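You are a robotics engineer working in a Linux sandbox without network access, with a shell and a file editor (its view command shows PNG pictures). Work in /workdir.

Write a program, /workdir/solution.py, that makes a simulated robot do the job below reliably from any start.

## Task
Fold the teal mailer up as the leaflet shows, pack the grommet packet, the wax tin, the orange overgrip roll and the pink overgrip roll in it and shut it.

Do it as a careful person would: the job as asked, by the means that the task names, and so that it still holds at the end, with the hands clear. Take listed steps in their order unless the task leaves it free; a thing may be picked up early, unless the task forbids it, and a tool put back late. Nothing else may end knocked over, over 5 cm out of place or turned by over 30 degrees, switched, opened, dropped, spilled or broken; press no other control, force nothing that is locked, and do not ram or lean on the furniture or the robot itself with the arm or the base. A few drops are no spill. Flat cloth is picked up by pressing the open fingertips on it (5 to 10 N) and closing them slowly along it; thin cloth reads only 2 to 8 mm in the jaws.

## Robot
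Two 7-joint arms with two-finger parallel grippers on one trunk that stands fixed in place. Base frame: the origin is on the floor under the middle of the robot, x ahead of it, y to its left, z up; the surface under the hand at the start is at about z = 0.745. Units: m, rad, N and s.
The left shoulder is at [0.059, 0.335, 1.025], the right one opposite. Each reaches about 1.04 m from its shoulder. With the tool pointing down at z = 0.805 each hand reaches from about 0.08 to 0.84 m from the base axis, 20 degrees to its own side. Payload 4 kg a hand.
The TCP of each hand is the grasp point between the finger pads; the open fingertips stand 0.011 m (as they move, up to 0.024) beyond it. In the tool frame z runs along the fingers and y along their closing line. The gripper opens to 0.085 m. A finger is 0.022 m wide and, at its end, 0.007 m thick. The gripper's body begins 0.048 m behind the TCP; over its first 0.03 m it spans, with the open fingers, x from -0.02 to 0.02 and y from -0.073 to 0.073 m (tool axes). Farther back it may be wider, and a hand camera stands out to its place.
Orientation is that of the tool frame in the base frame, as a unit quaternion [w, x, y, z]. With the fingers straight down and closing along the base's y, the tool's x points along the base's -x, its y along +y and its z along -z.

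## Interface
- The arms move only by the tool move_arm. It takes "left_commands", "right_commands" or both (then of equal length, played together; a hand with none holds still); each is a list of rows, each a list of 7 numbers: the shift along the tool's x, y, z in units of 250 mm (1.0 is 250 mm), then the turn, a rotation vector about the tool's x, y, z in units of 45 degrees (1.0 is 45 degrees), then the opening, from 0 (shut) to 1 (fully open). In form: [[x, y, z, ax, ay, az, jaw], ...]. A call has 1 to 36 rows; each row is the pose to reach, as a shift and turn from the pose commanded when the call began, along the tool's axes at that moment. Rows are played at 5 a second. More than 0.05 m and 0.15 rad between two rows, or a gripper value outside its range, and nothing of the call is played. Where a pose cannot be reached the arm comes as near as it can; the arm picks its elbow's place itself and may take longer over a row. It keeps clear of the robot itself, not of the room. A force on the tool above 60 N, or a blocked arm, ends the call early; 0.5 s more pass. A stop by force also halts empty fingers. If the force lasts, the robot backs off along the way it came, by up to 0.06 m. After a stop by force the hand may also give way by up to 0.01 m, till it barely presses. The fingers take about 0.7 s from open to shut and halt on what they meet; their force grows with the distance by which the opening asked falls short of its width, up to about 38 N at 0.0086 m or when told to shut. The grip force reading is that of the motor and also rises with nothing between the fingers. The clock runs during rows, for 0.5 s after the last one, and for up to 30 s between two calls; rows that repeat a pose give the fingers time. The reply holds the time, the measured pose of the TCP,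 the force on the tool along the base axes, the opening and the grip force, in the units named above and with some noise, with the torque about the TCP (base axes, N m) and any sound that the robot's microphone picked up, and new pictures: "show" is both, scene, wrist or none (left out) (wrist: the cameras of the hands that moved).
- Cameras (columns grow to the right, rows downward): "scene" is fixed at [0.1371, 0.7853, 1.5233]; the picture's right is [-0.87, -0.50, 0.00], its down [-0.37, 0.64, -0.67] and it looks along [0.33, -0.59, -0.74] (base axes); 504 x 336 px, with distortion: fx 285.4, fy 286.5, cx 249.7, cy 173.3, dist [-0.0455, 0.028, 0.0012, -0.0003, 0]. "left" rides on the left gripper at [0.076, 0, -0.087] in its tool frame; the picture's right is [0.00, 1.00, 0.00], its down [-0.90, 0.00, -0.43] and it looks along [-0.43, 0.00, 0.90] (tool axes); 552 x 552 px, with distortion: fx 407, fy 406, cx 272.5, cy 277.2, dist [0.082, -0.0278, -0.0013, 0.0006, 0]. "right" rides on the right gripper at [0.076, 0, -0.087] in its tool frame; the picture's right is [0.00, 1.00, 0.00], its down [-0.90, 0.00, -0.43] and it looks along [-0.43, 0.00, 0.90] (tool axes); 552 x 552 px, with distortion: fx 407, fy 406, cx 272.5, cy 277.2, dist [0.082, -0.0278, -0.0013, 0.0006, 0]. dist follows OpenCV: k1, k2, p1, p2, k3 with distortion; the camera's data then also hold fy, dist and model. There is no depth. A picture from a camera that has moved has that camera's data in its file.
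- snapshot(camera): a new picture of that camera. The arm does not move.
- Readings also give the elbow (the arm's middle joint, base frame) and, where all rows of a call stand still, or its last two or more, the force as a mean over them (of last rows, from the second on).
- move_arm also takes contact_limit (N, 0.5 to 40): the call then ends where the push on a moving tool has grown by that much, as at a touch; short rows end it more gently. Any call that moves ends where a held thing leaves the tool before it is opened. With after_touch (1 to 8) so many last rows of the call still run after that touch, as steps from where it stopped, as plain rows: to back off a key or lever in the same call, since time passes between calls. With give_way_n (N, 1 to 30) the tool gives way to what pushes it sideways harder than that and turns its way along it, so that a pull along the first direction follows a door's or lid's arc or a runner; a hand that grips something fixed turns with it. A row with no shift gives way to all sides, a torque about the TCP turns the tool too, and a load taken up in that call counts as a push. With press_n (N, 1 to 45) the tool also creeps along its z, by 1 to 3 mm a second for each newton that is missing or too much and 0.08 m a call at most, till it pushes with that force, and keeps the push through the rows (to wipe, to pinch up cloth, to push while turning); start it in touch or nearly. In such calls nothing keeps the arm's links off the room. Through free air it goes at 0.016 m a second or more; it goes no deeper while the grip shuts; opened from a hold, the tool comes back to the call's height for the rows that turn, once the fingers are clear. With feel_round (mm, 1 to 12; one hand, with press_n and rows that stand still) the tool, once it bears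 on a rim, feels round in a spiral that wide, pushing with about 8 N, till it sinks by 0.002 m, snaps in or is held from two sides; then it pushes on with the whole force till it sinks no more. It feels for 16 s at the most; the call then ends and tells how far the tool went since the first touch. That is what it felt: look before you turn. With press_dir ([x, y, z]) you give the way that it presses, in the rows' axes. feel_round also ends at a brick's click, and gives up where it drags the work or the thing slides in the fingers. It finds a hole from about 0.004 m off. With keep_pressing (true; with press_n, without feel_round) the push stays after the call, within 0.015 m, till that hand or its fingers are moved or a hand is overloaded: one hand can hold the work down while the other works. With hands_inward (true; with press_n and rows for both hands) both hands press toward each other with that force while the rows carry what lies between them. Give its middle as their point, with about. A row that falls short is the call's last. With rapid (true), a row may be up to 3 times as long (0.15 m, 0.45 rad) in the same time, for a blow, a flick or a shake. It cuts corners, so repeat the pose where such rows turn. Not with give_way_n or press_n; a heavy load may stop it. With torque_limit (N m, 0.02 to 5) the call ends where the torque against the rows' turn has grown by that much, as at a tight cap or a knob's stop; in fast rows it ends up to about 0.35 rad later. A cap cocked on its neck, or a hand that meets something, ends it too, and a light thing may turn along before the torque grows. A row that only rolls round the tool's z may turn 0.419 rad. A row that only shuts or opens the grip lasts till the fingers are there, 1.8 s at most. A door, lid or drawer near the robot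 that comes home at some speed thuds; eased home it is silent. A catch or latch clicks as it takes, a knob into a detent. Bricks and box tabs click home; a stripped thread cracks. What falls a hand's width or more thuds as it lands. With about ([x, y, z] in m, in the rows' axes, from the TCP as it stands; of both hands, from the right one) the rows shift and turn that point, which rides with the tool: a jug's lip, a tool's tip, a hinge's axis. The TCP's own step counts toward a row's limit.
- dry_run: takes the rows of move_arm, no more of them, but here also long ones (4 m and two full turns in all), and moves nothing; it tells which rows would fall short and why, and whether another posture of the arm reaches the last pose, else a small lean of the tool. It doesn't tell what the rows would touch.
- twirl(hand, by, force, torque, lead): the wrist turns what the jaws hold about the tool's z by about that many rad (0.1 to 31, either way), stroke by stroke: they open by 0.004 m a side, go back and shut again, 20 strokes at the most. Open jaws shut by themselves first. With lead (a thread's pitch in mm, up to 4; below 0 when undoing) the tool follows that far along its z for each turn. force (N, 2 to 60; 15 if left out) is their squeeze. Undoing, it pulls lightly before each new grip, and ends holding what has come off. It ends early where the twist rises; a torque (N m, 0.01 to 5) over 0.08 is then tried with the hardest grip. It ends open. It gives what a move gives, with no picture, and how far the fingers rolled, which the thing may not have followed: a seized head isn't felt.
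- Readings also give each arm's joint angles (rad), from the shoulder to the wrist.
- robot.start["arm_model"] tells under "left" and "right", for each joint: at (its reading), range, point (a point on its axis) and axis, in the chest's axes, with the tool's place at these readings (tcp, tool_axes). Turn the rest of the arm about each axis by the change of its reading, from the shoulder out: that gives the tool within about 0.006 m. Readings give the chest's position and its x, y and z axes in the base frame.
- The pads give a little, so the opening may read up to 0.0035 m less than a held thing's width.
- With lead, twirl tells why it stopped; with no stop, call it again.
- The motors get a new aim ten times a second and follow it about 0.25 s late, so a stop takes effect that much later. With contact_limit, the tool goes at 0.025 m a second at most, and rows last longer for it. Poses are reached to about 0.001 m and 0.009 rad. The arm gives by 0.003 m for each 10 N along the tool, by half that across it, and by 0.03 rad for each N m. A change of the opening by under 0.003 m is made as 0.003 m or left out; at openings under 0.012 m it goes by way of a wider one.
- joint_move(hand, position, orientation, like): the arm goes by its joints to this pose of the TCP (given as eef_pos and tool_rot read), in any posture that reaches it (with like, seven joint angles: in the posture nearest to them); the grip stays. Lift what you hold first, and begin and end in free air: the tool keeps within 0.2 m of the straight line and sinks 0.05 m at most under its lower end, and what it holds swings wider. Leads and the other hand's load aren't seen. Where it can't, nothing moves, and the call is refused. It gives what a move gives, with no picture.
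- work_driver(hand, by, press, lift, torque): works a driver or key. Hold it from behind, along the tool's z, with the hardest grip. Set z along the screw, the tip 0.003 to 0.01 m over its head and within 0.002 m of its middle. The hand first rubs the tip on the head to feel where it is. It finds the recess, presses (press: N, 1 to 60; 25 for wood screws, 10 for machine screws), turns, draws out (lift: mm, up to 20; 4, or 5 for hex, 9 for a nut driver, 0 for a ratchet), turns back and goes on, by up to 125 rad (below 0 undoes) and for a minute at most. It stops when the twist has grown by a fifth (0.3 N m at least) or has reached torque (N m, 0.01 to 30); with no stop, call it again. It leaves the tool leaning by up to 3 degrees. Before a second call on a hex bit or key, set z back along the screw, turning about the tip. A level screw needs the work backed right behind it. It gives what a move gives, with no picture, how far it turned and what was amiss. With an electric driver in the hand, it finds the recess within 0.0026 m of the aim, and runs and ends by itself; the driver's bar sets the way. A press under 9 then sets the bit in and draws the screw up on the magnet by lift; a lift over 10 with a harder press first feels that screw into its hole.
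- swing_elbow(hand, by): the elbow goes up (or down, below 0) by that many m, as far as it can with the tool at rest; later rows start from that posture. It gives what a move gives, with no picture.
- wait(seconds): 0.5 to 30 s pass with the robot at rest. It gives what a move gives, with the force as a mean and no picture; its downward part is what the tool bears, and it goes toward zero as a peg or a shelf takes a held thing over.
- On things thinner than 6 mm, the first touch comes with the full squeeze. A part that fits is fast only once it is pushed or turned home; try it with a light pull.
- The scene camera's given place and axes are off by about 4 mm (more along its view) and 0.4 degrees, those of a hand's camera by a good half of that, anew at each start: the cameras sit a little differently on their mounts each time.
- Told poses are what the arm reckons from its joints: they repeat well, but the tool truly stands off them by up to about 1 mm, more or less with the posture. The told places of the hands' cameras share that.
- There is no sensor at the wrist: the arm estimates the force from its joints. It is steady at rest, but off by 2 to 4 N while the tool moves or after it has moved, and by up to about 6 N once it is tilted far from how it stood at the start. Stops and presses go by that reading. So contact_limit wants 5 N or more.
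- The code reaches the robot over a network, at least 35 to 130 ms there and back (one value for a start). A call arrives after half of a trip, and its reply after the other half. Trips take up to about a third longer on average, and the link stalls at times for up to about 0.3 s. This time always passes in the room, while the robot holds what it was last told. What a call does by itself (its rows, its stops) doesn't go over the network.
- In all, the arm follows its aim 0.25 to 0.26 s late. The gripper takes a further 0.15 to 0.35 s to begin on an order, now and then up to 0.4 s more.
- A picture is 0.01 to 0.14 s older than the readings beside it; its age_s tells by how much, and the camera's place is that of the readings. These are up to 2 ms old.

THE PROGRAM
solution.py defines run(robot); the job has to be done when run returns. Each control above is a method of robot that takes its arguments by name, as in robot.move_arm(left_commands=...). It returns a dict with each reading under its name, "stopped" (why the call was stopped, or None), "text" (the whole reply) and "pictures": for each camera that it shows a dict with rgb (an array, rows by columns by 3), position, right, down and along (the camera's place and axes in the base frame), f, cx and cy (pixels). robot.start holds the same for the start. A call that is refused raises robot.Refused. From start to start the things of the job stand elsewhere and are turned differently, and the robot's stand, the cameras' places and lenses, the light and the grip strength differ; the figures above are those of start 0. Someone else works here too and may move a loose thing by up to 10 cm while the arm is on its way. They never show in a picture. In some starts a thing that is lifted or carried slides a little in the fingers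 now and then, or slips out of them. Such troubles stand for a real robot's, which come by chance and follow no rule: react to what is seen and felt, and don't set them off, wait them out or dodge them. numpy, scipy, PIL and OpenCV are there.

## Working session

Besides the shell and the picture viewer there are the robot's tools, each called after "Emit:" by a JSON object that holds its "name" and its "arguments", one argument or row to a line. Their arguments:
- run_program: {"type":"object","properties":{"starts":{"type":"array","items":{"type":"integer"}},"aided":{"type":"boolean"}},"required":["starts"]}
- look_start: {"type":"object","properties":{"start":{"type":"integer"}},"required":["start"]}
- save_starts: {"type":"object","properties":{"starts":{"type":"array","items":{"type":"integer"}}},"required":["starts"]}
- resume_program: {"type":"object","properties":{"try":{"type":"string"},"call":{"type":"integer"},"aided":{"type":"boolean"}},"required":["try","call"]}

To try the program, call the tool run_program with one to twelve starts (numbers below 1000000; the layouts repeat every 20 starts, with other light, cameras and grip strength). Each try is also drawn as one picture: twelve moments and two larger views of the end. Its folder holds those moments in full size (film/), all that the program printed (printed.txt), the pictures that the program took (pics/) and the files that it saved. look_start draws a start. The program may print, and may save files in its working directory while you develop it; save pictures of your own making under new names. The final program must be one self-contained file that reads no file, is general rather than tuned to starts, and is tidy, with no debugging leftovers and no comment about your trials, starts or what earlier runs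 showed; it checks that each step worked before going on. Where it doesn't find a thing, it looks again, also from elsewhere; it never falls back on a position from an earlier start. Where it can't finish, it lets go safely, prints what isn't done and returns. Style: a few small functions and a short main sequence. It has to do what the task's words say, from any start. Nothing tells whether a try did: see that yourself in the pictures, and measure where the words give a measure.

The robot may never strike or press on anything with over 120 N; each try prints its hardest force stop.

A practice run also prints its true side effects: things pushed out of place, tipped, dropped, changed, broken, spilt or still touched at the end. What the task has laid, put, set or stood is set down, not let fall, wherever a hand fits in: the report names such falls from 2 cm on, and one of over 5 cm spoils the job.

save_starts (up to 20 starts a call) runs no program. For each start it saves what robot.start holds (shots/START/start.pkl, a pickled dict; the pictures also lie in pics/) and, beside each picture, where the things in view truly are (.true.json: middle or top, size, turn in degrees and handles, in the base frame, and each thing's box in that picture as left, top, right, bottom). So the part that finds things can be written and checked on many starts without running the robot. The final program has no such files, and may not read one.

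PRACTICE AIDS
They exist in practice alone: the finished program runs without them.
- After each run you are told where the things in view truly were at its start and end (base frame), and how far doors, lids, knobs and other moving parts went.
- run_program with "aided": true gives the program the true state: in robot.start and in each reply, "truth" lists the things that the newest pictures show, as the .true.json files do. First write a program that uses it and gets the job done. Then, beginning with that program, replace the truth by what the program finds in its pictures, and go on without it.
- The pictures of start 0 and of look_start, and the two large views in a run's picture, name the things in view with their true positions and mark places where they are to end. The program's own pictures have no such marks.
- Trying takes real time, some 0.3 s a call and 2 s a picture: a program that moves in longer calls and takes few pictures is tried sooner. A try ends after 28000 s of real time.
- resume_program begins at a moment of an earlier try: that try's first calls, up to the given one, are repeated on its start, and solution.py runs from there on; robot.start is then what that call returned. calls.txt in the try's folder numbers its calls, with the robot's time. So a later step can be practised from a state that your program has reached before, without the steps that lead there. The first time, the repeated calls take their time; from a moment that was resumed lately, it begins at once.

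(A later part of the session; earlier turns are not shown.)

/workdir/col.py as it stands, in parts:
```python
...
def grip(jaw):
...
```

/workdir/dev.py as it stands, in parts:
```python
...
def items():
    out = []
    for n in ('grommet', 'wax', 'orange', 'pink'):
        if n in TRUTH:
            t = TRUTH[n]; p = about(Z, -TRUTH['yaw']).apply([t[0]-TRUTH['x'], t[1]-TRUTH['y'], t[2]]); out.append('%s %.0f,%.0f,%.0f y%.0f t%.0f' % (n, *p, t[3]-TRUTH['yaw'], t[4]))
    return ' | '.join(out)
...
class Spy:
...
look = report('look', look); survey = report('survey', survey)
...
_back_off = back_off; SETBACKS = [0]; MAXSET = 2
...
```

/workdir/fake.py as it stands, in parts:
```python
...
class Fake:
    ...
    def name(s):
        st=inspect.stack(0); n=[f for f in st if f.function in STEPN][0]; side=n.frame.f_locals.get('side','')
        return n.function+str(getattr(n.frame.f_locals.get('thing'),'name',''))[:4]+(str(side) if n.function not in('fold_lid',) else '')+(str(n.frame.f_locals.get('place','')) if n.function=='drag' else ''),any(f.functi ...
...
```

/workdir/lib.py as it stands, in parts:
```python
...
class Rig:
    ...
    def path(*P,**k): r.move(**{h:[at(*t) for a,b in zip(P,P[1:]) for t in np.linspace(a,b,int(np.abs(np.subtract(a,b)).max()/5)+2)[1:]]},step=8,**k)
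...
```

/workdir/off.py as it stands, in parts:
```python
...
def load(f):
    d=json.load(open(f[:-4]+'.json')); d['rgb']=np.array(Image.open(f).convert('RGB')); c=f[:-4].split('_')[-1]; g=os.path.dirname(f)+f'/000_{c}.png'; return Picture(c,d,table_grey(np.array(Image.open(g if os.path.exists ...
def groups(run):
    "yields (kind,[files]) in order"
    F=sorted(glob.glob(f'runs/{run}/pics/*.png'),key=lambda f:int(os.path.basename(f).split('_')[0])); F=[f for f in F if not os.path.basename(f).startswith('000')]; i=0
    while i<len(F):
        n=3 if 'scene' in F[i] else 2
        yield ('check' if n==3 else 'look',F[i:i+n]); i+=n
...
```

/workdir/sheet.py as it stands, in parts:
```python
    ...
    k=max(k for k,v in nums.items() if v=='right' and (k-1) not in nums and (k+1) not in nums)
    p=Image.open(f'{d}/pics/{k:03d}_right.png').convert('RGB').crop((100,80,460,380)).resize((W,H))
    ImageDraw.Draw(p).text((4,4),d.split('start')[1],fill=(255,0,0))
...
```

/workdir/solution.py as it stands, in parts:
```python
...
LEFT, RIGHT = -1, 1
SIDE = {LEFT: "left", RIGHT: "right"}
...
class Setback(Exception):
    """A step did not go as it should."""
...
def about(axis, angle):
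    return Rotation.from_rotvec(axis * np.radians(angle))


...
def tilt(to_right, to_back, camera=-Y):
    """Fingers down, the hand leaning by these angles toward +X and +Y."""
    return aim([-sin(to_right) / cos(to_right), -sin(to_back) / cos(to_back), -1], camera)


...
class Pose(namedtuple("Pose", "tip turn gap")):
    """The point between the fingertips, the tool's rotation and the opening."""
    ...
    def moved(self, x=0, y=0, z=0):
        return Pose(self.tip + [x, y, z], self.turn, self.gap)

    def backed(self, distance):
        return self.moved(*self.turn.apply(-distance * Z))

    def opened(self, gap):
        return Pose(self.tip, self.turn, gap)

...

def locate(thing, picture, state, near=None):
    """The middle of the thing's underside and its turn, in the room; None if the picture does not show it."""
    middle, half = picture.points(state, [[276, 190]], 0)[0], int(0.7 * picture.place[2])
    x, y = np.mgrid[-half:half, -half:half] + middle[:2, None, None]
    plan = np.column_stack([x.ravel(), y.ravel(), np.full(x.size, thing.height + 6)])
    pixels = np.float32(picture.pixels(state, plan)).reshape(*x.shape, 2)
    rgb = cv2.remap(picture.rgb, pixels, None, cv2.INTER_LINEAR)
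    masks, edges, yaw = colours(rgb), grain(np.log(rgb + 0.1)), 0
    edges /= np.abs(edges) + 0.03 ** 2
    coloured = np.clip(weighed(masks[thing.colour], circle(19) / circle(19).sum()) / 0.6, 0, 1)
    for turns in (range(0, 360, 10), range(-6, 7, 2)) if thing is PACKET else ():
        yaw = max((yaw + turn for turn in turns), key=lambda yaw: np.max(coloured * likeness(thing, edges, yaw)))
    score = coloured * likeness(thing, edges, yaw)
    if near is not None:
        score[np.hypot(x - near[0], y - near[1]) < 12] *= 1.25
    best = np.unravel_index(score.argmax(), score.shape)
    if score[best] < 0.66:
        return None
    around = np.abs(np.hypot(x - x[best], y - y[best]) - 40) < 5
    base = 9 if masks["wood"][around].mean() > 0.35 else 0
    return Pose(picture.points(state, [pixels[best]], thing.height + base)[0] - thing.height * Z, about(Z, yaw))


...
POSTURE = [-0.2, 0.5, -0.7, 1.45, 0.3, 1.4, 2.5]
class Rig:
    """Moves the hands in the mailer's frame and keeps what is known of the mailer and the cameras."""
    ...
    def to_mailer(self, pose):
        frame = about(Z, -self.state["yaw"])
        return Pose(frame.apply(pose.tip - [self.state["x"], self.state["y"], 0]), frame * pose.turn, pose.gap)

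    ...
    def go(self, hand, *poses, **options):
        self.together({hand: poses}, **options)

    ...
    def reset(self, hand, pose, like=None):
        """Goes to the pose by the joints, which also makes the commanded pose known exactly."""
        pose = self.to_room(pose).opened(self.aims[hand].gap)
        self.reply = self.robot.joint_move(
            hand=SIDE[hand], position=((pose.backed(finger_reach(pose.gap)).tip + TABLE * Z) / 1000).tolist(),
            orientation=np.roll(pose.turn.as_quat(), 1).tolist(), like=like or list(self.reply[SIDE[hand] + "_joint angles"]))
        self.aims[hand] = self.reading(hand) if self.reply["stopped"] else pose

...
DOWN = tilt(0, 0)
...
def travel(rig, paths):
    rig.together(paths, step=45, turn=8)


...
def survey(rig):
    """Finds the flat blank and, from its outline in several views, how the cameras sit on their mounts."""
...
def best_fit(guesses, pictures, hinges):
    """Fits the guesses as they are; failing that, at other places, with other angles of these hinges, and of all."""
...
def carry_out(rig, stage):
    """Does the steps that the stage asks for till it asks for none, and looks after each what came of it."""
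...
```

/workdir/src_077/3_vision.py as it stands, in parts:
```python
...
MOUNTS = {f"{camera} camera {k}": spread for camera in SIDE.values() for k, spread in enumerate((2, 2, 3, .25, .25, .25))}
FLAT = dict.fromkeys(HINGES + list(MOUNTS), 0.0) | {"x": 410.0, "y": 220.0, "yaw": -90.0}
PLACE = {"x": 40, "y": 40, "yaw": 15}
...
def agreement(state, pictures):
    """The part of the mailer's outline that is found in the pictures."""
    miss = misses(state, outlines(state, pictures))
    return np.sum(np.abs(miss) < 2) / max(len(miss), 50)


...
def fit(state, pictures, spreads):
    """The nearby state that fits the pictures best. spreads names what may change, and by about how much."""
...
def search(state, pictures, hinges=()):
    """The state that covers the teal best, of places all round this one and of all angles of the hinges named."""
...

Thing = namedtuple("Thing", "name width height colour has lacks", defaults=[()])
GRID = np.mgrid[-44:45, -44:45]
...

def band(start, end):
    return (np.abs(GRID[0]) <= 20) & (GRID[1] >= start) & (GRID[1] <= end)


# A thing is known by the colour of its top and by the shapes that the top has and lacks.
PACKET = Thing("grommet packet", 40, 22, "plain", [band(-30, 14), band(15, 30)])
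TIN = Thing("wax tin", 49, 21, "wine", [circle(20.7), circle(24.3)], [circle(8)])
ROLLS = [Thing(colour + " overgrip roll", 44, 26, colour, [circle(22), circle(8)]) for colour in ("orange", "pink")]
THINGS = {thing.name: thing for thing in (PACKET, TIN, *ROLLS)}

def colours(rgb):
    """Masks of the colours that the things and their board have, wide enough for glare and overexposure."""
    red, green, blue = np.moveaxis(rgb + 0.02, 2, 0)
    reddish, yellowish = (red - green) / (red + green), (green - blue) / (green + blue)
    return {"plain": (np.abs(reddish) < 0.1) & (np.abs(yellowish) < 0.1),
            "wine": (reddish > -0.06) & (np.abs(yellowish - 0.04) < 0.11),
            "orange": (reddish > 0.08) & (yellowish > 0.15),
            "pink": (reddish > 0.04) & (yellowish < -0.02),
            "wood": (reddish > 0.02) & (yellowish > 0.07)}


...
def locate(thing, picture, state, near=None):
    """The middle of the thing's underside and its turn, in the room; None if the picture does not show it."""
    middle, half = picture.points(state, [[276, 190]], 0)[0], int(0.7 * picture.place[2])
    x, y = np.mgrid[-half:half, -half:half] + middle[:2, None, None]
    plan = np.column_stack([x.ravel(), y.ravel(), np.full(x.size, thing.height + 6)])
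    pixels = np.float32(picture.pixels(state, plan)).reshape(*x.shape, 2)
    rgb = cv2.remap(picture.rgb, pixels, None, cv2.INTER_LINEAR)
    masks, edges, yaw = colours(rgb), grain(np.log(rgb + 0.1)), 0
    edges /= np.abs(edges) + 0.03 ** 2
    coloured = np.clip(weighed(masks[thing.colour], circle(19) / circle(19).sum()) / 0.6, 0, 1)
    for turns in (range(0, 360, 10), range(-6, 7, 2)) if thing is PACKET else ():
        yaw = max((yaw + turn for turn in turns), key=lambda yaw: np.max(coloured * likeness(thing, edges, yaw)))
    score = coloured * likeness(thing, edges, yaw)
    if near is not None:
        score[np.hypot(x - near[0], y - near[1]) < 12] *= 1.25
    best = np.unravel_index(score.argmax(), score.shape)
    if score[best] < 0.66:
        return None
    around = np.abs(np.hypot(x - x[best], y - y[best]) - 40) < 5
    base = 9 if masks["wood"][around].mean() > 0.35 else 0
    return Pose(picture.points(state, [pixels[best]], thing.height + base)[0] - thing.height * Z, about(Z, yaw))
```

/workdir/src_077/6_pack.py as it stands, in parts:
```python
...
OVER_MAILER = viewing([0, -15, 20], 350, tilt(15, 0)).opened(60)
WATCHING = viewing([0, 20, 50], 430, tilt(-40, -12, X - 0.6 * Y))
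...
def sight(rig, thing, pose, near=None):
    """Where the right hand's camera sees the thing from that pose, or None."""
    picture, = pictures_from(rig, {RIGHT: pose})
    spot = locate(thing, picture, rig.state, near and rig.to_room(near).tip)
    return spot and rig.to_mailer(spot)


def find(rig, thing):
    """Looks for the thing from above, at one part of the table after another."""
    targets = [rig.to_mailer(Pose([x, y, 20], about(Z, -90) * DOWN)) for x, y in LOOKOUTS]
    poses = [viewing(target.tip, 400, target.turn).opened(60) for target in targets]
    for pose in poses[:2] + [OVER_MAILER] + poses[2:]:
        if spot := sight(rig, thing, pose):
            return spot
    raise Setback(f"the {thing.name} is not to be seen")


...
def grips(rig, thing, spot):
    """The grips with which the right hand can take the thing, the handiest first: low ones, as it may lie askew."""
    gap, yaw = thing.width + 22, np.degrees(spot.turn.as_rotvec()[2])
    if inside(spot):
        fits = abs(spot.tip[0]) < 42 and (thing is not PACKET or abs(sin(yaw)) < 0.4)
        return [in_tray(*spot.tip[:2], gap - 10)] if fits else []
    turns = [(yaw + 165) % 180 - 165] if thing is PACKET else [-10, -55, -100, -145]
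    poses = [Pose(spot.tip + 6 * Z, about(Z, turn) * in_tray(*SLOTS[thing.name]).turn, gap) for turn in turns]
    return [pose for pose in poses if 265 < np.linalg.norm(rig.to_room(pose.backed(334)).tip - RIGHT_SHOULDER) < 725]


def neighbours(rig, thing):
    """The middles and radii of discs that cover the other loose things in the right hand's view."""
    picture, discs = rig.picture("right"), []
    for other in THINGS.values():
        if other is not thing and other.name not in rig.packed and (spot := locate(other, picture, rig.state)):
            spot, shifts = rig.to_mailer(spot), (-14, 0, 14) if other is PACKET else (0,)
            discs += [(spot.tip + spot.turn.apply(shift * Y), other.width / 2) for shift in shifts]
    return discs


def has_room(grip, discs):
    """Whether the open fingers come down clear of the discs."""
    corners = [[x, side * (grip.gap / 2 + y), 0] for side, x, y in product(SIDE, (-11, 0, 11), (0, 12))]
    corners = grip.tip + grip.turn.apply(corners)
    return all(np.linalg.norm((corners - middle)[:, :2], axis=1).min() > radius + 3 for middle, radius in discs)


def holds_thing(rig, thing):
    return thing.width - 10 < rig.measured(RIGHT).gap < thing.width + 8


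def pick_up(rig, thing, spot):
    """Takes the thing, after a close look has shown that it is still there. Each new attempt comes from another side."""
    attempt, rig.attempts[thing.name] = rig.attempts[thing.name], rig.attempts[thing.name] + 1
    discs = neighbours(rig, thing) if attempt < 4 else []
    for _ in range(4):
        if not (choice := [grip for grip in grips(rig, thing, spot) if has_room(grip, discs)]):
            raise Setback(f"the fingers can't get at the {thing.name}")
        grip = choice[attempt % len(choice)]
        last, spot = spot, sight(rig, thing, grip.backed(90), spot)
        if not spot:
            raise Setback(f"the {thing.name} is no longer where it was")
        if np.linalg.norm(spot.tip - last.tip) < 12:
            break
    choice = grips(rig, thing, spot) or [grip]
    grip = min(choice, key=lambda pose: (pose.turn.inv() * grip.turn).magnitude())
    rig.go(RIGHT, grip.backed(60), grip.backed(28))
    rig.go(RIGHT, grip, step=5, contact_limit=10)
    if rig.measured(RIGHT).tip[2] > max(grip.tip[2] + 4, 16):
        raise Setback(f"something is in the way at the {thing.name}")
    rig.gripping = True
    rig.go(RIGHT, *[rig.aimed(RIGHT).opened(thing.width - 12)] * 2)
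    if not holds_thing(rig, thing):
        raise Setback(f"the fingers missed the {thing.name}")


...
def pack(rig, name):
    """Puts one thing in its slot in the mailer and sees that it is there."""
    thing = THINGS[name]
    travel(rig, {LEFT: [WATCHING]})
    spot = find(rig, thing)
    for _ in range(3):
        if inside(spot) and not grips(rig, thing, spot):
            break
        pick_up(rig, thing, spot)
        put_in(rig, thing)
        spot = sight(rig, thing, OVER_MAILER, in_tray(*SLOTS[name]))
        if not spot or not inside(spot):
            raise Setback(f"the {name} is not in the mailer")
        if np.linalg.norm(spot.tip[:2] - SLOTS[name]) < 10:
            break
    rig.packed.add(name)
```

```bash
cd /workdir && python3 - <<'E'
p='src/3_vision.py'; s=open(p).read()
def rep(a,b):
    global s
    assert s.count(a)==1,(a,s.count(a)); s=s.replace(a,b)
rep('"name width height colour has lacks"','"name width length height colour has lacks"')
rep('''def band(start, end):
    return (np.abs(GRID[0]) <= 20) &''','''def band(width, start, end):
    return (np.abs(GRID[0]) <= width / 2) &''')
rep("# A thing is known by the colour of its top and by the shapes that the top has and lacks.","# A thing is known by the colour of its top and by the shapes that the top has and lacks. A round one has no length.")
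rep('40, 22, "plain", [band(-30, 14), band(15, 30)]','40, 60, 22, "plain", [band(40, -30, 14), band(40, 15, 30)]')
rep('49, 21, "wine"','49, None, 21, "wine"')
rep('44, 26, colour','44, None, 26, colour')
rep('''

def colours(rgb):''','''

def tipped(thing):
    """The thing as it shows when it stands on its side. A round one then has its outline at half its height."""
    length, height = (thing.length, thing.width) if thing.length else (thing.width, thing.width / 2)
    colour = "orange" if thing is TIN else thing.colour
    return Thing(thing.name, thing.height, length, height, colour, [band(thing.height, -length / 2, length / 2)] * 2)


def colours(rgb):''')
rep("if thing is PACKET else ():","if thing.length else ():")
open(p,'w').write(s)
p='src/6_pack.py'; s=open(p).read()
rep('''    """Looks for the thing from above, at one part of the table after another."""''','''    """Looks from above at one part of the table after another, for the thing lying flat and then on its side."""''')
rep('''    for pose in poses[:2] + [OVER_MAILER] + poses[2:]:
        if spot := sight(rig, thing, pose):
            return spot
''','''    for seen, pose in product((thing, tipped(thing)), poses[:2] + [OVER_MAILER] + poses[2:]):
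        if spot := sight(rig, seen, pose):
            return seen, spot
''')
rep("(thing is not PACKET or abs","(not thing.length or abs")
rep("if thing is PACKET else [-10","if thing.length else [-10")
a=s.index("def neighbours"); b=s.index("def holds_thing")
s=s[:a]+'''def neighbours(rig, thing):
    """Points all over the other loose things in the right hand's view."""
    picture, points = rig.picture("right"), np.empty((0, 3))
    for other in THINGS.values():
        if other.name not in {thing.name, *rig.packed} and (spot := locate(other, picture, rig.state)):
            spot, (x, y) = rig.to_mailer(spot), GRID[:, sum(other.has) > 0.5]
            points = np.vstack([points, spot.tip + spot.turn.apply(np.column_stack([x, y, np.full_like(x, 15)]))])
    return points


def has_room(grip, points):
    """Whether the open fingers come down and shut clear of the points."""
    x, y, _ = np.abs((points - grip.tip) @ grip.turn.as_matrix()).T
    return not np.any((x < 17) & (np.abs(y - grip.gap / 2 - 2) < 14))


'''+s[b:]
rep('''    discs = neighbours(rig, thing) if attempt < 4 else []
''','''    others = neighbours(rig, thing)
''')
rep("if has_room(grip, discs)]","if has_room(grip, others) or attempt > 3]")
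rep('''16):
        raise Setback(f"something''','''16):
        rig.go(RIGHT, grip.backed(90), step=15)
        raise Setback(f"something''')
rep('''    thing = THINGS[name]
    travel(rig, {LEFT: [WATCHING]})
    spot = find(rig, thing)
''','''    travel(rig, {LEFT: [WATCHING]})
    thing, spot = find(rig, THINGS[name])
''')
open(p,'w').write(s)
E
sh mk.sh; cat > t20.py <<'E'
from off import *
import solution
d='runs/077_start2180/pics/'
F=sorted(glob.glob(d+'*.png'))[3:9]
P=[load(f) for f in F]
st=fit(search(dict(FLAT),P),P,PLACE); st=fit(st,P,PLACE|MOUNTS)
print([round(agreement(st,[p]),2) for p in P], st['x'],st['y'],st['yaw'])
st|=dict(x=438,y=239,yaw=-82,back=90,front=90,lid=-1)|{f'{n} {p}':90 for n in SIDE.values() for p in ('outer','top','inner','back ear','front ear')}
Q=[load(d+n+'.png') for n in '347_left 348_right'.split()] if os.path.exists(d+'347_left.png') else [load(d+'348_right.png')]
st=best_fit([st],Q,[]); print(agreement(st,Q))
json.dump({k:round(float(v),3) for k,v in st.items()},open('st2180.json','w'))
for k in (352,371,375,398,402,425,429,452):
    p=load(d+f'{k}_right.png')
    print(k,*[(t.name[:4],v,s.tip.round(),round(np.degrees(s.turn.as_rotvec()[2]))) for t0 in THINGS.values() for v,t in enumerate((t0,tipped(t0))) if (s:=locate(t,p,st))])
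E
python3 t20.py; grep -n snapshot runs/077_start2180/calls.txt | awk -F: '$1>275 && $1<360{print $2}' | tr '\n' ';'
```

```text
[np.float64(0.94), np.float64(0.95), np.float64(0.95), np.float64(0.98), np.float64(0.98), np.float64(1.0)] 356.33295026518505 291.91717915120125 -71.10139999005008
1.0
352 ('grom', 0, array([ 405., -158.,    9.]), -46) ('grom', 1, array([680.,  -3.,   9.]), 90) ('wax ', 0, array([ 453., -194.,    9.]), 0) ('oran', 0, array([ 323., -186.,    9.]), 0) ('pink', 0, array([ 372., -254.,    9.]), 0)
371 ('grom', 1, array([ 404., -158.,    9.]), -44) ('wax ', 0, array([ 452., -194.,    9.]), 0) ('oran', 0, array([ 321., -186.,    9.]), 0) ('pink', 0, array([ 371., -253.,    9.]), 0)
375 ('grom', 1, array([ 404., -157.,    9.]), -44) ('wax ', 0, array([ 451., -194.,    9.]), 0) ('pink', 0, array([ 371., -262.,    0.]), 0)
398 ('grom', 1, array([ 404., -158.,    9.]), -44) ('oran', 0, array([ 321., -185.,    9.]), 0) ('pink', 0, array([ 372., -253.,    9.]), 0)
402 ('grom', 1, array([ 404., -158.,    9.]), -44) ('oran', 0, array([ 321., -185.,    9.]), 0)
425 ('grom', 1, array([ 405., -158.,    9.]), -44) ('pink', 0, array([ 371., -253.,    9.]), 0)
429 ('pink', 0, array([ 371., -252.,    9.]), 0)
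452 ('grom', 0, array([394., -98.,   9.]), -56)
281 488.9 s snapshot;282 489.1 s snapshot;286 493.9 s snapshot;287 496.2 s snapshot;290 502.2 s snapshot;299 517.0 s snapshot;300 517.1 s snapshot;304 522.0 s snapshot;305 524.4 s snapshot;309 528.6 s snapshot;310 528.8 s snapshot;314 533.5 s snapshot;315 533.8 s snapshot;318 539.4 s snapshot;327 551.8 s snapshot;328 552.0 s snapshot;332 556.9 s snapshot;333 557.1 s snapshot;336 562.6 s snapshot;341 571.3 s snapshot;349 584.5 s snapshot;353 588.0 s snapshot;354 588.1 s snapshot;358 592.8 s snapshot;359 593.0 s snapshot;
```

```bash
cd /workdir && cat > t21.py <<'E'
from off import *
import solution, inspect
from multiprocessing import Pool
src=inspect.getsource(locate).replace("def locate","def loc2").replace("    if score[best] < 0.66:\n        return None\n","").replace("return Pose(","return score[best], Pose(")
exec(src)
st=dict(FLAT)
def work(f):
    p=load(f); out=[]
    for t in THINGS.values():
        sc,s=loc2(tipped(t),p,st)
        if sc>.6: out.append((f[5:].replace('/pics/',' ')[:-10],t.name[:4],round(float(sc),2),s.tip[:2].round().astype(int).tolist()))
    return out
F=[]
for d in sorted(glob.glob('runs/077_start*')):
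    nums={int(n.split('_')[0]):n.split('_')[1] for n in (os.path.basename(f)[:-4] for f in glob.glob(d+'/pics/*.png'))}
    F+=[f'{d}/pics/{k:03d}_right.png' for k,v in sorted(nums.items()) if v=='right' and k>280 and (k-1) not in nums]
with Pool(4) as P: R=sum(P.map(work,F),[])
print(len(F),len(R))
for r in sorted(R,key=lambda r:-r[2])[:45]: print(*r)
E
time OMP_NUM_THREADS=1 python3 t21.py
```

```text
157 131
077_start2180 371 grom 0.96 [403, -157]
077_start2180 425 grom 0.96 [404, -157]
077_start2180 375 grom 0.95 [404, -156]
077_start2180 398 grom 0.95 [403, -157]
077_start2180 402 grom 0.94 [405, -157]
077_start2054 363 grom 0.74 [688, -2]
077_start2159 309 grom 0.74 [643, -2]
077_start2159 337 grom 0.74 [641, -360]
077_start2159 391 grom 0.74 [641, -361]
077_start2159 364 grom 0.73 [639, -356]
077_start2180 348 grom 0.73 [711, 95]
077_start2012 308 grom 0.72 [632, -2]
077_start2033 352 wax  0.72 [498, -69]
077_start2096 335 grom 0.72 [621, -26]
077_start2138 337 grom 0.72 [640, 2]
077_start2250 371 grom 0.72 [621, -7]
077_start2012 336 grom 0.71 [629, -5]
077_start2012 383 grom 0.71 [628, -5]
077_start2075 307 grom 0.71 [621, -10]
077_start2075 335 grom 0.71 [624, -7]
077_start2075 389 grom 0.71 [626, -8]
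077_start2096 307 grom 0.71 [623, -24]
077_start2138 365 grom 0.71 [638, 1]
077_start2138 419 grom 0.71 [643, 3]
077_start2250 425 grom 0.71 [624, -4]
077_start2012 363 grom 0.7 [688, 2]
077_start2012 410 grom 0.7 [630, -4]
077_start2096 362 grom 0.7 [621, -29]
077_start2096 389 grom 0.7 [618, -27]
077_start2138 392 grom 0.7 [638, -2]
077_start2138 438 grom 0.7 [639, -358]
077_start2250 344 grom 0.7 [621, -6]
077_start2033 348 grom 0.69 [688, 110]
077_start2075 362 grom 0.69 [624, -362]
077_start2096 353 grom 0.69 [632, 421]
077_start2203 334 grom 0.69 [614, -15]
077_start2203 338 wax  0.69 [442, -198]
077_start2203 388 grom 0.69 [613, -16]
077_start2250 398 grom 0.69 [622, -7]
077_start2075 353 grom 0.68 [631, 438]
077_start2117 328 grom 0.68 [679, -16]
077_start2117 331 grom 0.68 [677, 184]
077_start2117 338 grom 0.68 [784, -379]
077_start2117 365 grom 0.68 [678, -14]
077_start2117 420 grom 0.68 [678, -15]
real	9m10.629s
user	18m5.040s
sys	0m3.458s
```

```bash
cd /workdir && python3 - <<'E'
p='src/3_vision.py'; s=open(p).read()
a=s.index("def tipped"); b=s.index("def colours")
s=s[:a]+'''def tipped(thing):
    """The thing standing on its side, a round one with its outline at half height. So plain a shape has to fit closely."""
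    length, height = (thing.length, thing.width) if thing.length else (thing.width, thing.width / 2)
    colour = "orange" if thing is TIN else thing.colour
    return Thing(thing.name, thing.height, length, height, colour, [band(thing.height, -length / 2, length / 2)] * 4)


'''+s[b:]
open(p,'w').write(s)
E
sh mk.sh dev.py; cat >> solution.py <<E
RESUME = $(cat st2180.json)
MAXSET = 6
def tip_over(rig, thing, place, yaw):
    thing, spot = find(rig, thing)
    a = Pose(spot.tip + thing.height / 2 * Z, about(Z, -55) * tilt(0, -30), thing.width + 20).backed(-7)
    rig.go(RIGHT, a.backed(90)); rig.go(RIGHT, a, step=8); rig.go(RIGHT, *[a.opened(thing.width - 12)] * 3)
    c = rig.to_mailer(Pose([*place, thing.width / 2], DOWN)).tip
    b = Pose(c, about(Z, yaw) * tilt(0, 60), thing.width - 12).backed(-7)
    rig.go(RIGHT, a.opened(thing.width - 12).moved(z=80), b.moved(z=80), b.moved(z=10))
    rig.go(RIGHT, b, step=3); rig.go(RIGHT, *[b.opened(thing.width + 14)] * 4); rig.go(RIGHT, b.opened(thing.width + 14).backed(60), b.opened(thing.width + 14).backed(60).moved(z=150))
def run(robot):
    rig = Rig(Spy(robot)); survey(rig)
    with suppress(SystemExit):
        for thing, place, yaw in ((TIN, (520, -40), 100), (ROLLS[0], (400, -20), 130)):
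            try: tip_over(rig, thing, place, yaw)
            except Setback as e: print('tip', e); _back_off(rig)
            look(rig)
        carry_out(rig, packing); carry_out(rig, shutting)
E
```

```text
(no output)
```

Emit:
{"name": "resume_program", "arguments": {
  "try": "077_start2180",
  "call": 328,
  "aided": true
}}

```text
start 2180: the program ran to its end; ended at 1089 s after 304 calls; force stops 0; side effects: ml wax was dropped, not set down; wax tin was let fall 9 cm into its place; picture: runs/078_start2180/film.png
truly, at the start (base frame, m): teal mailer middle [0.356, 0.292, 0.746], turned -71.0 degrees; grommet packet middle [0.403, -0.127, 0.765], turned -50.0 degrees; teal mailer inside top [0.36, 0.293, 0.748], turned -71.0 degrees; wax tin middle [0.453, -0.195, 0.764], turned -54.0 degrees; orange overgrip roll middle [0.322, -0.187, 0.767], turned -54.0 degrees; pink overgrip roll middle [0.372, -0.254, 0.767], turned -34.0 degrees; teal mailer right back ear middle [0.49, 0.2, 0.746], turned to 0.0 degrees (shut 90.0, open 0.0); teal mailer right lid wing middle [0.579, 0.246, 0.746], turned to 0.0 degrees (shut 90.0, open 0.0); teal mailer back wall middle [0.449, 0.323, 0.746], turned to -0.0 degrees (shut 90.0, open 0.0); teal mailer right outer wall middle [0.4, 0.164, 0.746], turned to 0.0 degrees (shut 90.0, open 0.0); teal mailer lid middle [0.54, 0.355, 0.746], turned to 0.0 degrees (shut 90.0, open 0.0); teal mailer right wall top middle [0.411, 0.131, 0.746], turned to 0.0 degrees (shut 90.0, open 0.0); teal mailer right inner wall middle [0.422, 0.098, 0.746], turned to 0.0 degrees (shut 90.0, open 0.0); teal mailer tuck flap middle [0.628, 0.385, 0.746], turned to -0.0 degrees (shut 90.0, open 0.0); teal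 mailer right front ear middle [0.307, 0.137, 0.746], turned to -0.0 degrees (shut 90.0, open 0.0); order board middle [0.389, -0.19, 0.749], turned -54.0 degrees
truly, at the end (base frame, m): teal mailer middle [0.439, 0.239, 0.746], turned -82.0 degrees; grommet packet middle [0.405, -0.159, 0.774], turned 90.0 degrees; teal mailer inside top [0.443, 0.24, 0.748], turned -82.0 degrees; wax tin middle [0.549, -0.013, 0.755], turned -69.0 degrees; teal mailer tuck flap middle [0.505, 0.249, 0.967], turned to 0.1 degrees (shut 90.0, open 0.0); teal mailer right lid wing middle [0.521, 0.134, 0.876], turned to -0.0 degrees (shut 90.0, open 0.0); teal mailer left lid wing middle [0.488, 0.363, 0.876], turned to 1.3 degrees (shut 90.0, open 0.0); teal mailer lid middle [0.505, 0.249, 0.874], turned to -0.8 degrees (shut 90.0, open 0.0); teal mailer right wall top middle [0.453, 0.14, 0.809], turned to 93.8 degrees (shut 90.0, open 0.0); teal mailer left wall top middle [0.425, 0.339, 0.809], turned to 91.9 degrees (shut 90.0, open 0.0); teal mailer right outer wall middle [0.453, 0.137, 0.778], turned to 89.6 degrees (shut 90.0, open 0.0); teal mailer left front ear middle [0.389, 0.333, 0.776], turned to 89.6 degrees (shut 90.0, open 0.0); teal mailer right inner wall middle [0.452, 0.144, 0.778], turned to 85.6 degrees (shut 90.0, open 0.0); teal mailer left outer wall middle [0.424, 0.342, 0.778], turned to 89.6 degrees (shut 90.0, open 0.0); teal mailer left inner wall middle [0.425, 0.335, 0.778], turned to 87.4 degrees (shut 90.0, open 0.0); teal mailer front wall middle [0.373, 0.23, 0.778], turned to 90.6 degrees (shut 90.0, open 0.0)
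truly, parts that move: teal mailer right back ear turns from 90 (shut) to 0 (open) degrees: 0 at the start, -1.2 to 153.9 on the way, 89.6 at the end; teal mailer right lid wing turns from 90 (shut) to 0 (open) degrees: 0 at the start, 0 to 0.3 on the way, -0 at the end; teal mailer back wall turns from 90 (shut) to 0 (open) degrees: -0 at the start, -0.1 to 94.9 on the way, 90.4 at the end; teal mailer right outer wall turns from 90 (shut) to 0 (open) degrees: 0 at the start, 0 to 90.8 on the way, 89.6 at the end; teal mailer lid turns from 90 (shut) to 0 (open) degrees: 0 at the start, -0.8 to 6.6 on the way, -0.8 at the end; teal mailer right wall top turns from 90 (shut) to 0 (open) degrees: 0 at the start, 0 to 99.1 on the way, 93.8 at the end; teal mailer right inner wall turns from 90 (shut) to 0 (open) degrees: 0 at the start, 0 to 100.8 on the way, 85.6 at the end; teal mailer tuck flap turns from 90 (shut) to 0 (open) degrees: -0 at the start, -0 to 0.2 on the way, 0.1 at the end
tip a pose was out of reach
Setback in 'pack': a pose was out of reach.
Setback in 'pack': a pose was out of reach.
Setback in 'pack': the wax tin is not to be seen.
Setback in 'pack': the wax tin is not to be seen.
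Setback in 'pack': the wax tin is not to be seen.
Setback in 'pack': the wax tin is not to be seen.
```

```bash
cd /workdir && grep -vE "joints|sight:|back_off|==look" runs/078_start2180/log.txt | cut -c1-260 | awk '!/None true/ || (++n%16==1)' | head -90
```

```text
#4 look:581 L[-112  -53  304] d[ 0.4 -0.1 -0.2] g0 F[1 1 1] R[122 -55 299] d[ 0.5  0.5 -0.1] g0 F[-1 -1 -1]
   items grommet 389,-89,29 y35 t90 | wax 431,-49,19 y29 t0
~~sight #11 wax tin (array([ 451.3, -193.7,    9. ]), 0) true [451, -195, 19, -53.0, 0] err [0.3 1.3 0.5]
#12 tip_over:1358 R[397 -73  92] d[0.4 0.  0.3] g69 F[0 0 0]
#13 tip_over:1358 R[434 -47  14] d[-0.1 -0.3  0.9] g70 F[0 0 3]
#14 tip_over:1358 R[434 -47  15] d[-0.  -0.   1.5] g48 F[ 1  0 -1]
#15 tip_over:1361 R[325  21 100] d[ 30.8 -20.7  69. ] g48 F[-1 -1  0] q[0.606, 1.269, -0.838, 0.958, 1.227, 2.049, 3.063] right hand out of reach, approached as far as the arm can: row 22 (row 22: joint 6, 7 at its end (1 is at the shoulder); short by 0.003 m 
#19 look:581 L[-113  -53  304] d[-0.1  0.   0.1] g0 F[0 3 0] R[123 -58 300] d[ 0.9 -1.8  1.2] g0 F[ 0 -1  0]
   items grommet 389,-89,29 y170 t90 | wax 265,74,10 y13 t180 | orange 405,-176,22 y29 t0 | pink 479,-136,22 y49 t0
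~~sight #26 orange overgrip roll (array([ 321.2, -185.7,    9. ]), 0) true [321, -187, 22, -53.0, 0] err [0.2 1.3 0. ]
#27 tip_over:1358 R[ 372 -200   94] d[0.3 0.4 0.1] g64 F[0 0 0]
#28 tip_over:1358 R[ 408 -174   16] d[ 0.4  0.2 -0.2] g64 F[-2 -1  0]
#29 tip_over:1358 R[ 408 -175   17] d[-0.  -0.3  0.9] g40 F[-1 -1 -2]
#30 tip_over:1361 R[256 -72  29] d[-0.1 -0.4  0.2] g40 F[ 0 -2  1]
#31 tip_over:1362 R[256 -72  19] d[-0.4 -0.5  0.9] g40 F[ 0 -2  3]
#32 tip_over:1362 R[257 -72  19] d[0.1 0.  0.2] g58 F[-1 -3  1]
#33 tip_over:1362 R[ 217 -105  198] d[ 0.2  0.3 -0.2] g58 F[-1 -1  0]
#34 look:581 L[-112  -53  304] d[ 0.5  0.  -0.2] g0 F[0 2 1] R[122 -56 299] d[-0.  -0.5  0.1] g0 F[ 1 -2 -1] q[1.67, 0.67, 1.585, 1.616, -1.138, 1.391, -3.063]
   items grommet 389,-89,29 y172 t90 | wax 265,74,10 y13 t180 | orange 255,-79,20 y130 t90 | pink 479,-136,22 y48 t0
#39 pack:1065 L[-177  -47  292] d[-0.4  0.2 -0.3] g0 F[1 1 2]
~~sight #42 grommet packet None true [405, -159, 29, 90.0, 90] err None
~~sight #63 grommet packet (array([ 405.2, -158.3,    9. ]), -44) true [405, -159, 29, 90.0, 90] err [0.2 0.7 0. ]
~~sight #66 grommet packet (array([ 403.9, -158. ,    9. ]), -44) true [405, -159, 29, 90.0, 90] err [-1.1  1.   0. ]
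#67 pick_up:1015 R[ 401 -108  232] d[ 13.4 -18.7 188.7] g54 F[ 1 -1 -1] q[1.25, 1.236, 2.241, 1.824, -0.984, 2.049, -3.067] right hand out of reach, approached as far as the arm can: row 1 (row 1: joint 6, 7 at its end (1 is at the shoulder); short by 0.011 m 
#71 look:581 L[-112  -53  304] d[ 0.3  0.2 -0.7] g0 F[-2  2  2] R[121 -56 301] d[-0.4 -0.2  1.3] g0 F[ 2 -1 -1] q[1.611, 0.948, 1.913, 1.606, -1.408, 1.761, -2.965]
   items grommet 389,-89,29 y172 t90 | wax 265,74,10 y13 t180 | orange 255,-79,20 y130 t90 | pink 479,-136,22 y48 t0
#76 pack:1065 L[-177  -48  292] d[ 0.2 -0.5  0. ] g0 F[2 3 0]
~~sight #100 grommet packet (array([ 405.4, -158.6,    9. ]), -44) true [405, -159, 29, 90.0, 90] err [0.4 0.4 0. ]
~~sight #103 grommet packet (array([ 405., -158.,    9.]), 136) true [405, -159, 29, 90.0, 90] err [0. 1. 0.]
#104 pick_up:1015 R[ 402 -107  232] d[ 14.4 -19.2 189.1] g54 F[ 0 -1  1] q[1.246, 1.234, 2.239, 1.822, -0.984, 2.051, -3.063] right hand out of reach, approached as far as the arm can: row 1 (row 1: joint 6, 7 at its end (1 is at the shoulder); short by 0.011 
#108 look:581 L[-113  -53  305] d[-0.6  0.2  0.3] g0 F[0 2 0] R[122 -56 301] d[-0.1 -0.6  2. ] g0 F[ 2 -1 -1] q[1.614, 0.941, 1.908, 1.607, -1.403, 1.756, -2.965]
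   items grommet 389,-89,29 y172 t90 | wax 265,74,10 y13 t180 | orange 255,-79,20 y130 t90 | pink 479,-136,22 y48 t0
#113 pack:1065 L[-176  -48  292] d[ 0.4 -0.3 -0.2] g0 F[2 0 1]
~~sight #116 wax tin None true [549, -13, 10, -69.0, 180] err None
#156 look:581 L[-112  -53  305] d[0.1 0.5 0.5] g0 F[-1  2  2] R[122 -55 300] d[0.2 0.3 0.4] g0 F[ 1 -1  1] q[1.651, 0.817, 1.761, 1.604, -1.278, 1.581, -3.005]
   items grommet 389,-89,29 y172 t90 | wax 265,74,10 y13 t180 | orange 255,-79,20 y130 t90 | pink 479,-136,22 y48 t0
#161 pack:1065 L[-177  -47  292] d[-0.6 -0.1  0. ] g0 F[2 1 1]
~~sight #164 wax tin None true [549, -13, 10, -69.0, 180] err None
#204 look:581 L[-113  -53  305] d[-0.2  0.1  0.3] g0 F[0 2 1] R[122 -56 299] d[ 0.3 -0.   0.2] g0 F[ 1 -1  0] q[1.653, 0.817, 1.763, 1.613, -1.283, 1.58, -3.0]
   items grommet 389,-89,29 y172 t90 | wax 265,74,10 y13 t180 | orange 255,-79,20 y130 t90 | pink 479,-136,22 y48 t0
#209 pack:1065 L[-177  -47  292] d[-0.1 -0.2 -0.4] g0 F[1 1 4]
~~sight #212 wax tin None true [549, -13, 10, -69.0, 180] err None
#252 look:581 L[-112  -53  305] d[0.1 0.2 0.4] g0 F[-1  2  2] R[121 -56 299] d[-0.3 -0.6 -0.1] g0 F[ 0 -2  0] q[1.651, 0.834, 1.784, 1.611, -1.299, 1.604, -2.993]
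   items grommet 389,-89,29 y172 t90 | wax 265,74,10 y13 t180 | orange 255,-79,20 y130 t90 | pink 479,-136,22 y48 t0
#257 pack:1065 L[-178  -48  292] d[-0.6 -0.6 -0.4] g0 F[1 0 1]
~~sight #260 wax tin None true [549, -13, 10, -69.0, 180] err None
#300 look:581 L[-112  -53  305] d[ 0.6 -0.2  0.6] g0 F[-1  2  1] R[121 -56 299] d[-0.5 -0.4 -0.4] g0 F[ 2 -2  0] q[1.656, 0.819, 1.765, 1.607, -1.281, 1.581, -3.004]
   items grommet 389,-89,29 y172 t90 | wax 265,74,10 y13 t180 | orange 255,-79,20 y130 t90 | pink 479,-136,22 y48 t0
```

```bash
cd /workdir && python3 - <<'E'
s=open('solution.py').read()
s=s.replace("((TIN, (520, -40), 100), (ROLLS[0], (400, -20), 130))","((TIN, (420, -30), 130), (ROLLS[0], (340, -40), 130))")
s=s.replace("""_back_off(rig)
            look(rig)""","""_back_off(rig)
            rig.reset(RIGHT, Pose([420, 30, 330], DOWN), POSTURE); look(rig)""")
s=s.replace("MAXSET = 6","MAXSET = 4")
open('solution.py','w').write(s)
E
tail -12 solution.py | cut -c1-200
```

```text
    c = rig.to_mailer(Pose([*place, thing.width / 2], DOWN)).tip
    b = Pose(c, about(Z, yaw) * tilt(0, 60), thing.width - 12).backed(-7)
    rig.go(RIGHT, a.opened(thing.width - 12).moved(z=80), b.moved(z=80), b.moved(z=10))
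    rig.go(RIGHT, b, step=3); rig.go(RIGHT, *[b.opened(thing.width + 14)] * 4); rig.go(RIGHT, b.opened(thing.width + 14).backed(60), b.opened(thing.width + 14).backed(60).moved(z=150))
def run(robot):
    rig = Rig(Spy(robot)); survey(rig)
    with suppress(SystemExit):
        for thing, place, yaw in ((TIN, (420, -30), 130), (ROLLS[0], (340, -40), 130)):
            try: tip_over(rig, thing, place, yaw)
            except Setback as e: print('tip', e); _back_off(rig)
            rig.reset(RIGHT, Pose([420, 30, 330], DOWN), POSTURE); look(rig)
        carry_out(rig, packing); carry_out(rig, shutting)
```

Emit:
{"name": "resume_program", "arguments": {
  "try": "077_start2180",
  "call": 328,
  "aided": true
}}

```text
start 2180: the program ran to its end; ended at 1133 s after 306 calls; force stops 0; side effects: none; picture: runs/079_start2180/film.png
truly, at the start (base frame, m): teal mailer middle [0.356, 0.292, 0.746], turned -71.0 degrees; grommet packet middle [0.403, -0.127, 0.765], turned -50.0 degrees; teal mailer inside top [0.36, 0.293, 0.748], turned -71.0 degrees; wax tin middle [0.453, -0.195, 0.764], turned -54.0 degrees; orange overgrip roll middle [0.322, -0.187, 0.767], turned -54.0 degrees; pink overgrip roll middle [0.372, -0.254, 0.767], turned -34.0 degrees; teal mailer right back ear middle [0.49, 0.2, 0.746], turned to 0.0 degrees (shut 90.0, open 0.0); teal mailer right lid wing middle [0.579, 0.246, 0.746], turned to 0.0 degrees (shut 90.0, open 0.0); teal mailer back wall middle [0.449, 0.323, 0.746], turned to -0.0 degrees (shut 90.0, open 0.0); teal mailer right outer wall middle [0.4, 0.164, 0.746], turned to 0.0 degrees (shut 90.0, open 0.0); teal mailer lid middle [0.54, 0.355, 0.746], turned to 0.0 degrees (shut 90.0, open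 0.0); teal mailer right wall top middle [0.411, 0.131, 0.746], turned to 0.0 degrees (shut 90.0, open 0.0); teal mailer right inner wall middle [0.422, 0.098, 0.746], turned to 0.0 degrees (shut 90.0, open 0.0); teal mailer tuck flap middle [0.628, 0.385, 0.746], turned to -0.0 degrees (shut 90.0, open 0.0); teal mailer right front ear middle [0.307, 0.137, 0.746], turned to -0.0 degrees (shut 90.0, open 0.0); order board middle [0.389, -0.19, 0.749], turned -54.0 degrees
truly, at the end (base frame, m): teal mailer middle [0.439, 0.239, 0.746], turned -82.0 degrees; grommet packet middle [0.419, 0.269, 0.768], turned -164.0 degrees; teal mailer inside top [0.443, 0.24, 0.748], turned -82.0 degrees; wax tin middle [0.402, 0.013, 0.755], turned -29.0 degrees; teal mailer tuck flap middle [0.505, 0.249, 0.967], turned to 0.1 degrees (shut 90.0, open 0.0); teal mailer right lid wing middle [0.521, 0.134, 0.876], turned to -0.0 degrees (shut 90.0, open 0.0); teal mailer left lid wing middle [0.488, 0.363, 0.876], turned to 1.3 degrees (shut 90.0, open 0.0); teal mailer lid middle [0.505, 0.249, 0.874], turned to -0.8 degrees (shut 90.0, open 0.0); teal mailer right wall top middle [0.453, 0.14, 0.809], turned to 93.8 degrees (shut 90.0, open 0.0); teal mailer left wall top middle [0.425, 0.339, 0.809], turned to 91.9 degrees (shut 90.0, open 0.0); teal mailer right outer wall middle [0.453, 0.137, 0.778], turned to 89.6 degrees (shut 90.0, open 0.0); teal mailer left front ear middle [0.389, 0.333, 0.776], turned to 89.6 degrees (shut 90.0, open 0.0); teal mailer right inner wall middle [0.452, 0.144, 0.778], turned to 85.6 degrees (shut 90.0, open 0.0); teal mailer left outer wall middle [0.424, 0.342, 0.778], turned to 89.6 degrees (shut 90.0, open 0.0); teal mailer left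 inner wall middle [0.425, 0.335, 0.778], turned to 87.4 degrees (shut 90.0, open 0.0); teal mailer front wall middle [0.373, 0.23, 0.778], turned to 90.6 degrees (shut 90.0, open 0.0)
truly, parts that move: teal mailer right back ear turns from 90 (shut) to 0 (open) degrees: 0 at the start, 0 to 0 on the way, 0 at the end; teal mailer right lid wing turns from 90 (shut) to 0 (open) degrees: 0 at the start, 0 to 0 on the way, -0 at the end; teal mailer back wall turns from 90 (shut) to 0 (open) degrees: -0 at the start, -0 to 90.4 on the way, 90.4 at the end; teal mailer right outer wall turns from 90 (shut) to 0 (open) degrees: 0 at the start, 0 to 89.6 on the way, 89.6 at the end; teal mailer lid turns from 90 (shut) to 0 (open) degrees: 0 at the start, -0.8 to 0 on the way, -0.8 at the end; teal mailer right wall top turns from 90 (shut) to 0 (open) degrees: 0 at the start, 0 to 93.8 on the way, 93.8 at the end; teal mailer right inner wall turns from 90 (shut) to 0 (open) degrees: 0 at the start, 0 to 85.6 on the way, 85.6 at the end; teal mailer tuck flap turns from 90 (shut) to 0 (open) degrees: -0 at the start, -0 to 0.1 on the way, 0.1 at the end
Setback in 'pack': the wax tin is not to be seen.
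Setback in 'pack': the wax tin is not to be seen.
Setback in 'pack': the wax tin is not to be seen.
Setback in 'pack': the wax tin is not to be seen.
```

```bash
cd /workdir && grep -vE "joints|sight:|back_off|==look|look:|pack:" runs/079_start2180/log.txt | cut -c1-200 | awk '!/None true/ || (++n%16==1)' | head -50; python3 - <<'E'
from PIL import Image, ImageDraw
import glob, os
fs=sorted(glob.glob('runs/079_start2180/pics/*_right.png'))
print(len(fs),[os.path.basename(f)[:3] for f in fs][:40])
W=345; im=Image.new('RGB',(W*4,W))
for i,f in enumerate([fs[6],fs[7],fs[-16],fs[-14]]):
    p=Image.open(f).convert('RGB').resize((W,W)); ImageDraw.Draw(p).text((4,4),os.path.basename(f),fill=(255,255,0)); im.paste(p,(W*i,0))
im.save('/tmp/picks.png')
E
```

```text
   items grommet 389,-89,29 y35 t90 | wax 431,-49,19 y29 t0
~~sight #11 wax tin (array([ 451.8, -193.6,    9. ]), 0) true [451, -195, 19, -53.0, 0] err [0.8 1.4 0.5]
#12 tip_over:1358 R[397 -72  91] d[-0.2 -0.2 -0.1] g68 F[-1  0  1]
#13 tip_over:1358 R[433 -46  14] d[-0.9 -0.1  0.7] g68 F[-1 -1  3]
#14 tip_over:1358 R[434 -46  15] d[-0.3 -0.2  1.4] g48 F[ 1 -1 -1]
#15 tip_over:1361 R[268 -54  32] d[-1.6 -0.8  0.6] g48 F[-1 -1  0]
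#16 tip_over:1362 R[268 -54  22] d[-1.4 -0.7  0.7] g48 F[-1 -1  3]
#17 tip_over:1362 R[269 -54  21] d[ 0.1 -0.5 -0.1] g63 F[-1 -1  1]
#18 tip_over:1362 R[230 -87 202] d[ 0.1 -0.2  0.7] g63 F[ 0 -1  0]
   items grommet 389,-89,29 y184 t90 | wax 265,-53,24 y183 t85 | orange 405,-176,22 y29 t0 | pink 479,-136,22 y49 t0
~~sight #27 orange overgrip roll (array([ 322., -186.,    9.]), 0) true [321, -187, 22, -53.0, 0] err [1. 1. 0.]
#28 tip_over:1358 R[ 372 -199   93] d[ 0.1 -0.4 -0.4] g64 F[-1 -1  0]
#29 tip_over:1358 R[ 410 -173   16] d[ 0.9 -0.2 -0.1] g64 F[-1 -1  1]
#30 tip_over:1358 R[ 408 -173   17] d[-0.6 -0.1  0.8] g40 F[ 0 -1  0]
#31 tip_over:1361 R[ 268 -134   28] d[-0.5 -0.9 -0.1] g40 F[0 0 0]
#32 tip_over:1362 R[ 268 -134   18] d[-0.2 -0.3 -0. ] g40 F[0 0 2]
#33 tip_over:1362 R[ 269 -134   18] d[ 0.3 -0.3 -0. ] g58 F[-1 -1  1]
#34 tip_over:1362 R[ 229 -167  198] d[ 0.6  0.2 -0.1] g58 F[0 0 0]
   items grommet 389,-89,29 y129 t90 | wax 265,-53,24 y183 t85 | orange 267,-141,20 y130 t90 | pink 479,-136,22 y48 t0
~~sight #44 grommet packet None true [405, -159, 29, 47.0, 90] err None
~~sight #68 grommet packet (array([ 405., -158.,    9.]), -44) true [405, -159, 29, 47.0, 90] err [0. 1. 0.]
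~~sight #72 grommet packet (array([ 405.2, -157.2,    9. ]), 136) true [405, -159, 29, 47.0, 90] err [0.2 1.8 0. ]
#73 pick_up:1015 R[387 -88  43] d[-0.2 -0.5 -0. ] g43 F[ 1  0 -1]
#74 pick_up:1016 R[388 -89  15] d[-0.   0.1 -0. ] g43 F[ 1 -1  0]
#75 pick_up:1021 R[389 -89  15] d[ 0.  -0.1  0.4] g22 F[2 0 0]
#76 put_in:1051 R[175 -19  48] d[-0.1 -0.2  0. ] g22 F[ 2 -2 -1]
#78 put_in:1053 R[-32 -19  87] d[0.4 0.3 0.3] g22 F[ 1 -1  0]
#79 put_in:1054 R[-32 -19  44] d[ 0.  -0.4  1.3] g22 F[ 2 -1 -1]
#80 set_down:1036 R[-32 -19   9] d[0.3 0.1 2.3] g22 F[ 2 -1  4]
#81 set_down:1038 R[-32 -19   7] d[ 0.1  0.1 -0.4] g30 F[ 2 -1  0]
#82 set_down:1039 R[-32 -19 110] d[ 0.  -0.2 -0.1] g30 F[ 1 -1 -2]
~~sight #85 grommet packet (array([419., 271.,   0.]), 98) true [419, 269, 23, -164.0, 90] err [-0.  2. -3.]
   items grommet -32,-16,23 y-82 t90 | wax 219,-68,10 y53 t180 | orange 267,-141,20 y130 t90 | pink 479,-136,22 y48 t0
~~sight #118 wax tin None true [402, 13, 10, -29.0, 180] err None
   items grommet -32,-16,23 y-82 t90 | wax 219,-68,10 y53 t180 | orange 267,-141,20 y130 t90 | pink 479,-136,22 y48 t0
~~sight #172 wax tin None true [402, 13, 10, -29.0, 180] err None
   items grommet -32,-16,23 y-82 t90 | wax 219,-68,10 y53 t180 | orange 267,-141,20 y130 t90 | pink 479,-136,22 y48 t0
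~~sight #226 wax tin None true [402, 13, 10, -29.0, 180] err None
   items grommet -32,-16,23 y-82 t90 | wax 219,-68,10 y53 t180 | orange 267,-141,20 y130 t90 | pink 479,-136,22 y48 t0
~~sight #280 wax tin None true [402, 13, 10, -29.0, 180] err None
   items grommet -32,-16,23 y-82 t90 | wax 219,-68,10 y53 t180 | orange 267,-141,20 y130 t90 | pink 479,-136,22 y48 t0
88 ['375', '378', '383', '386', '400', '403', '417', '421', '424', '427', '430', '433', '437', '440', '443', '446', '447', '450', '464', '469', '473', '476', '479', '482', '486', '489', '492', '495', '498', '501', '504', '507', '511', '514', '517', '520', '525', '530', '533', '536']
```

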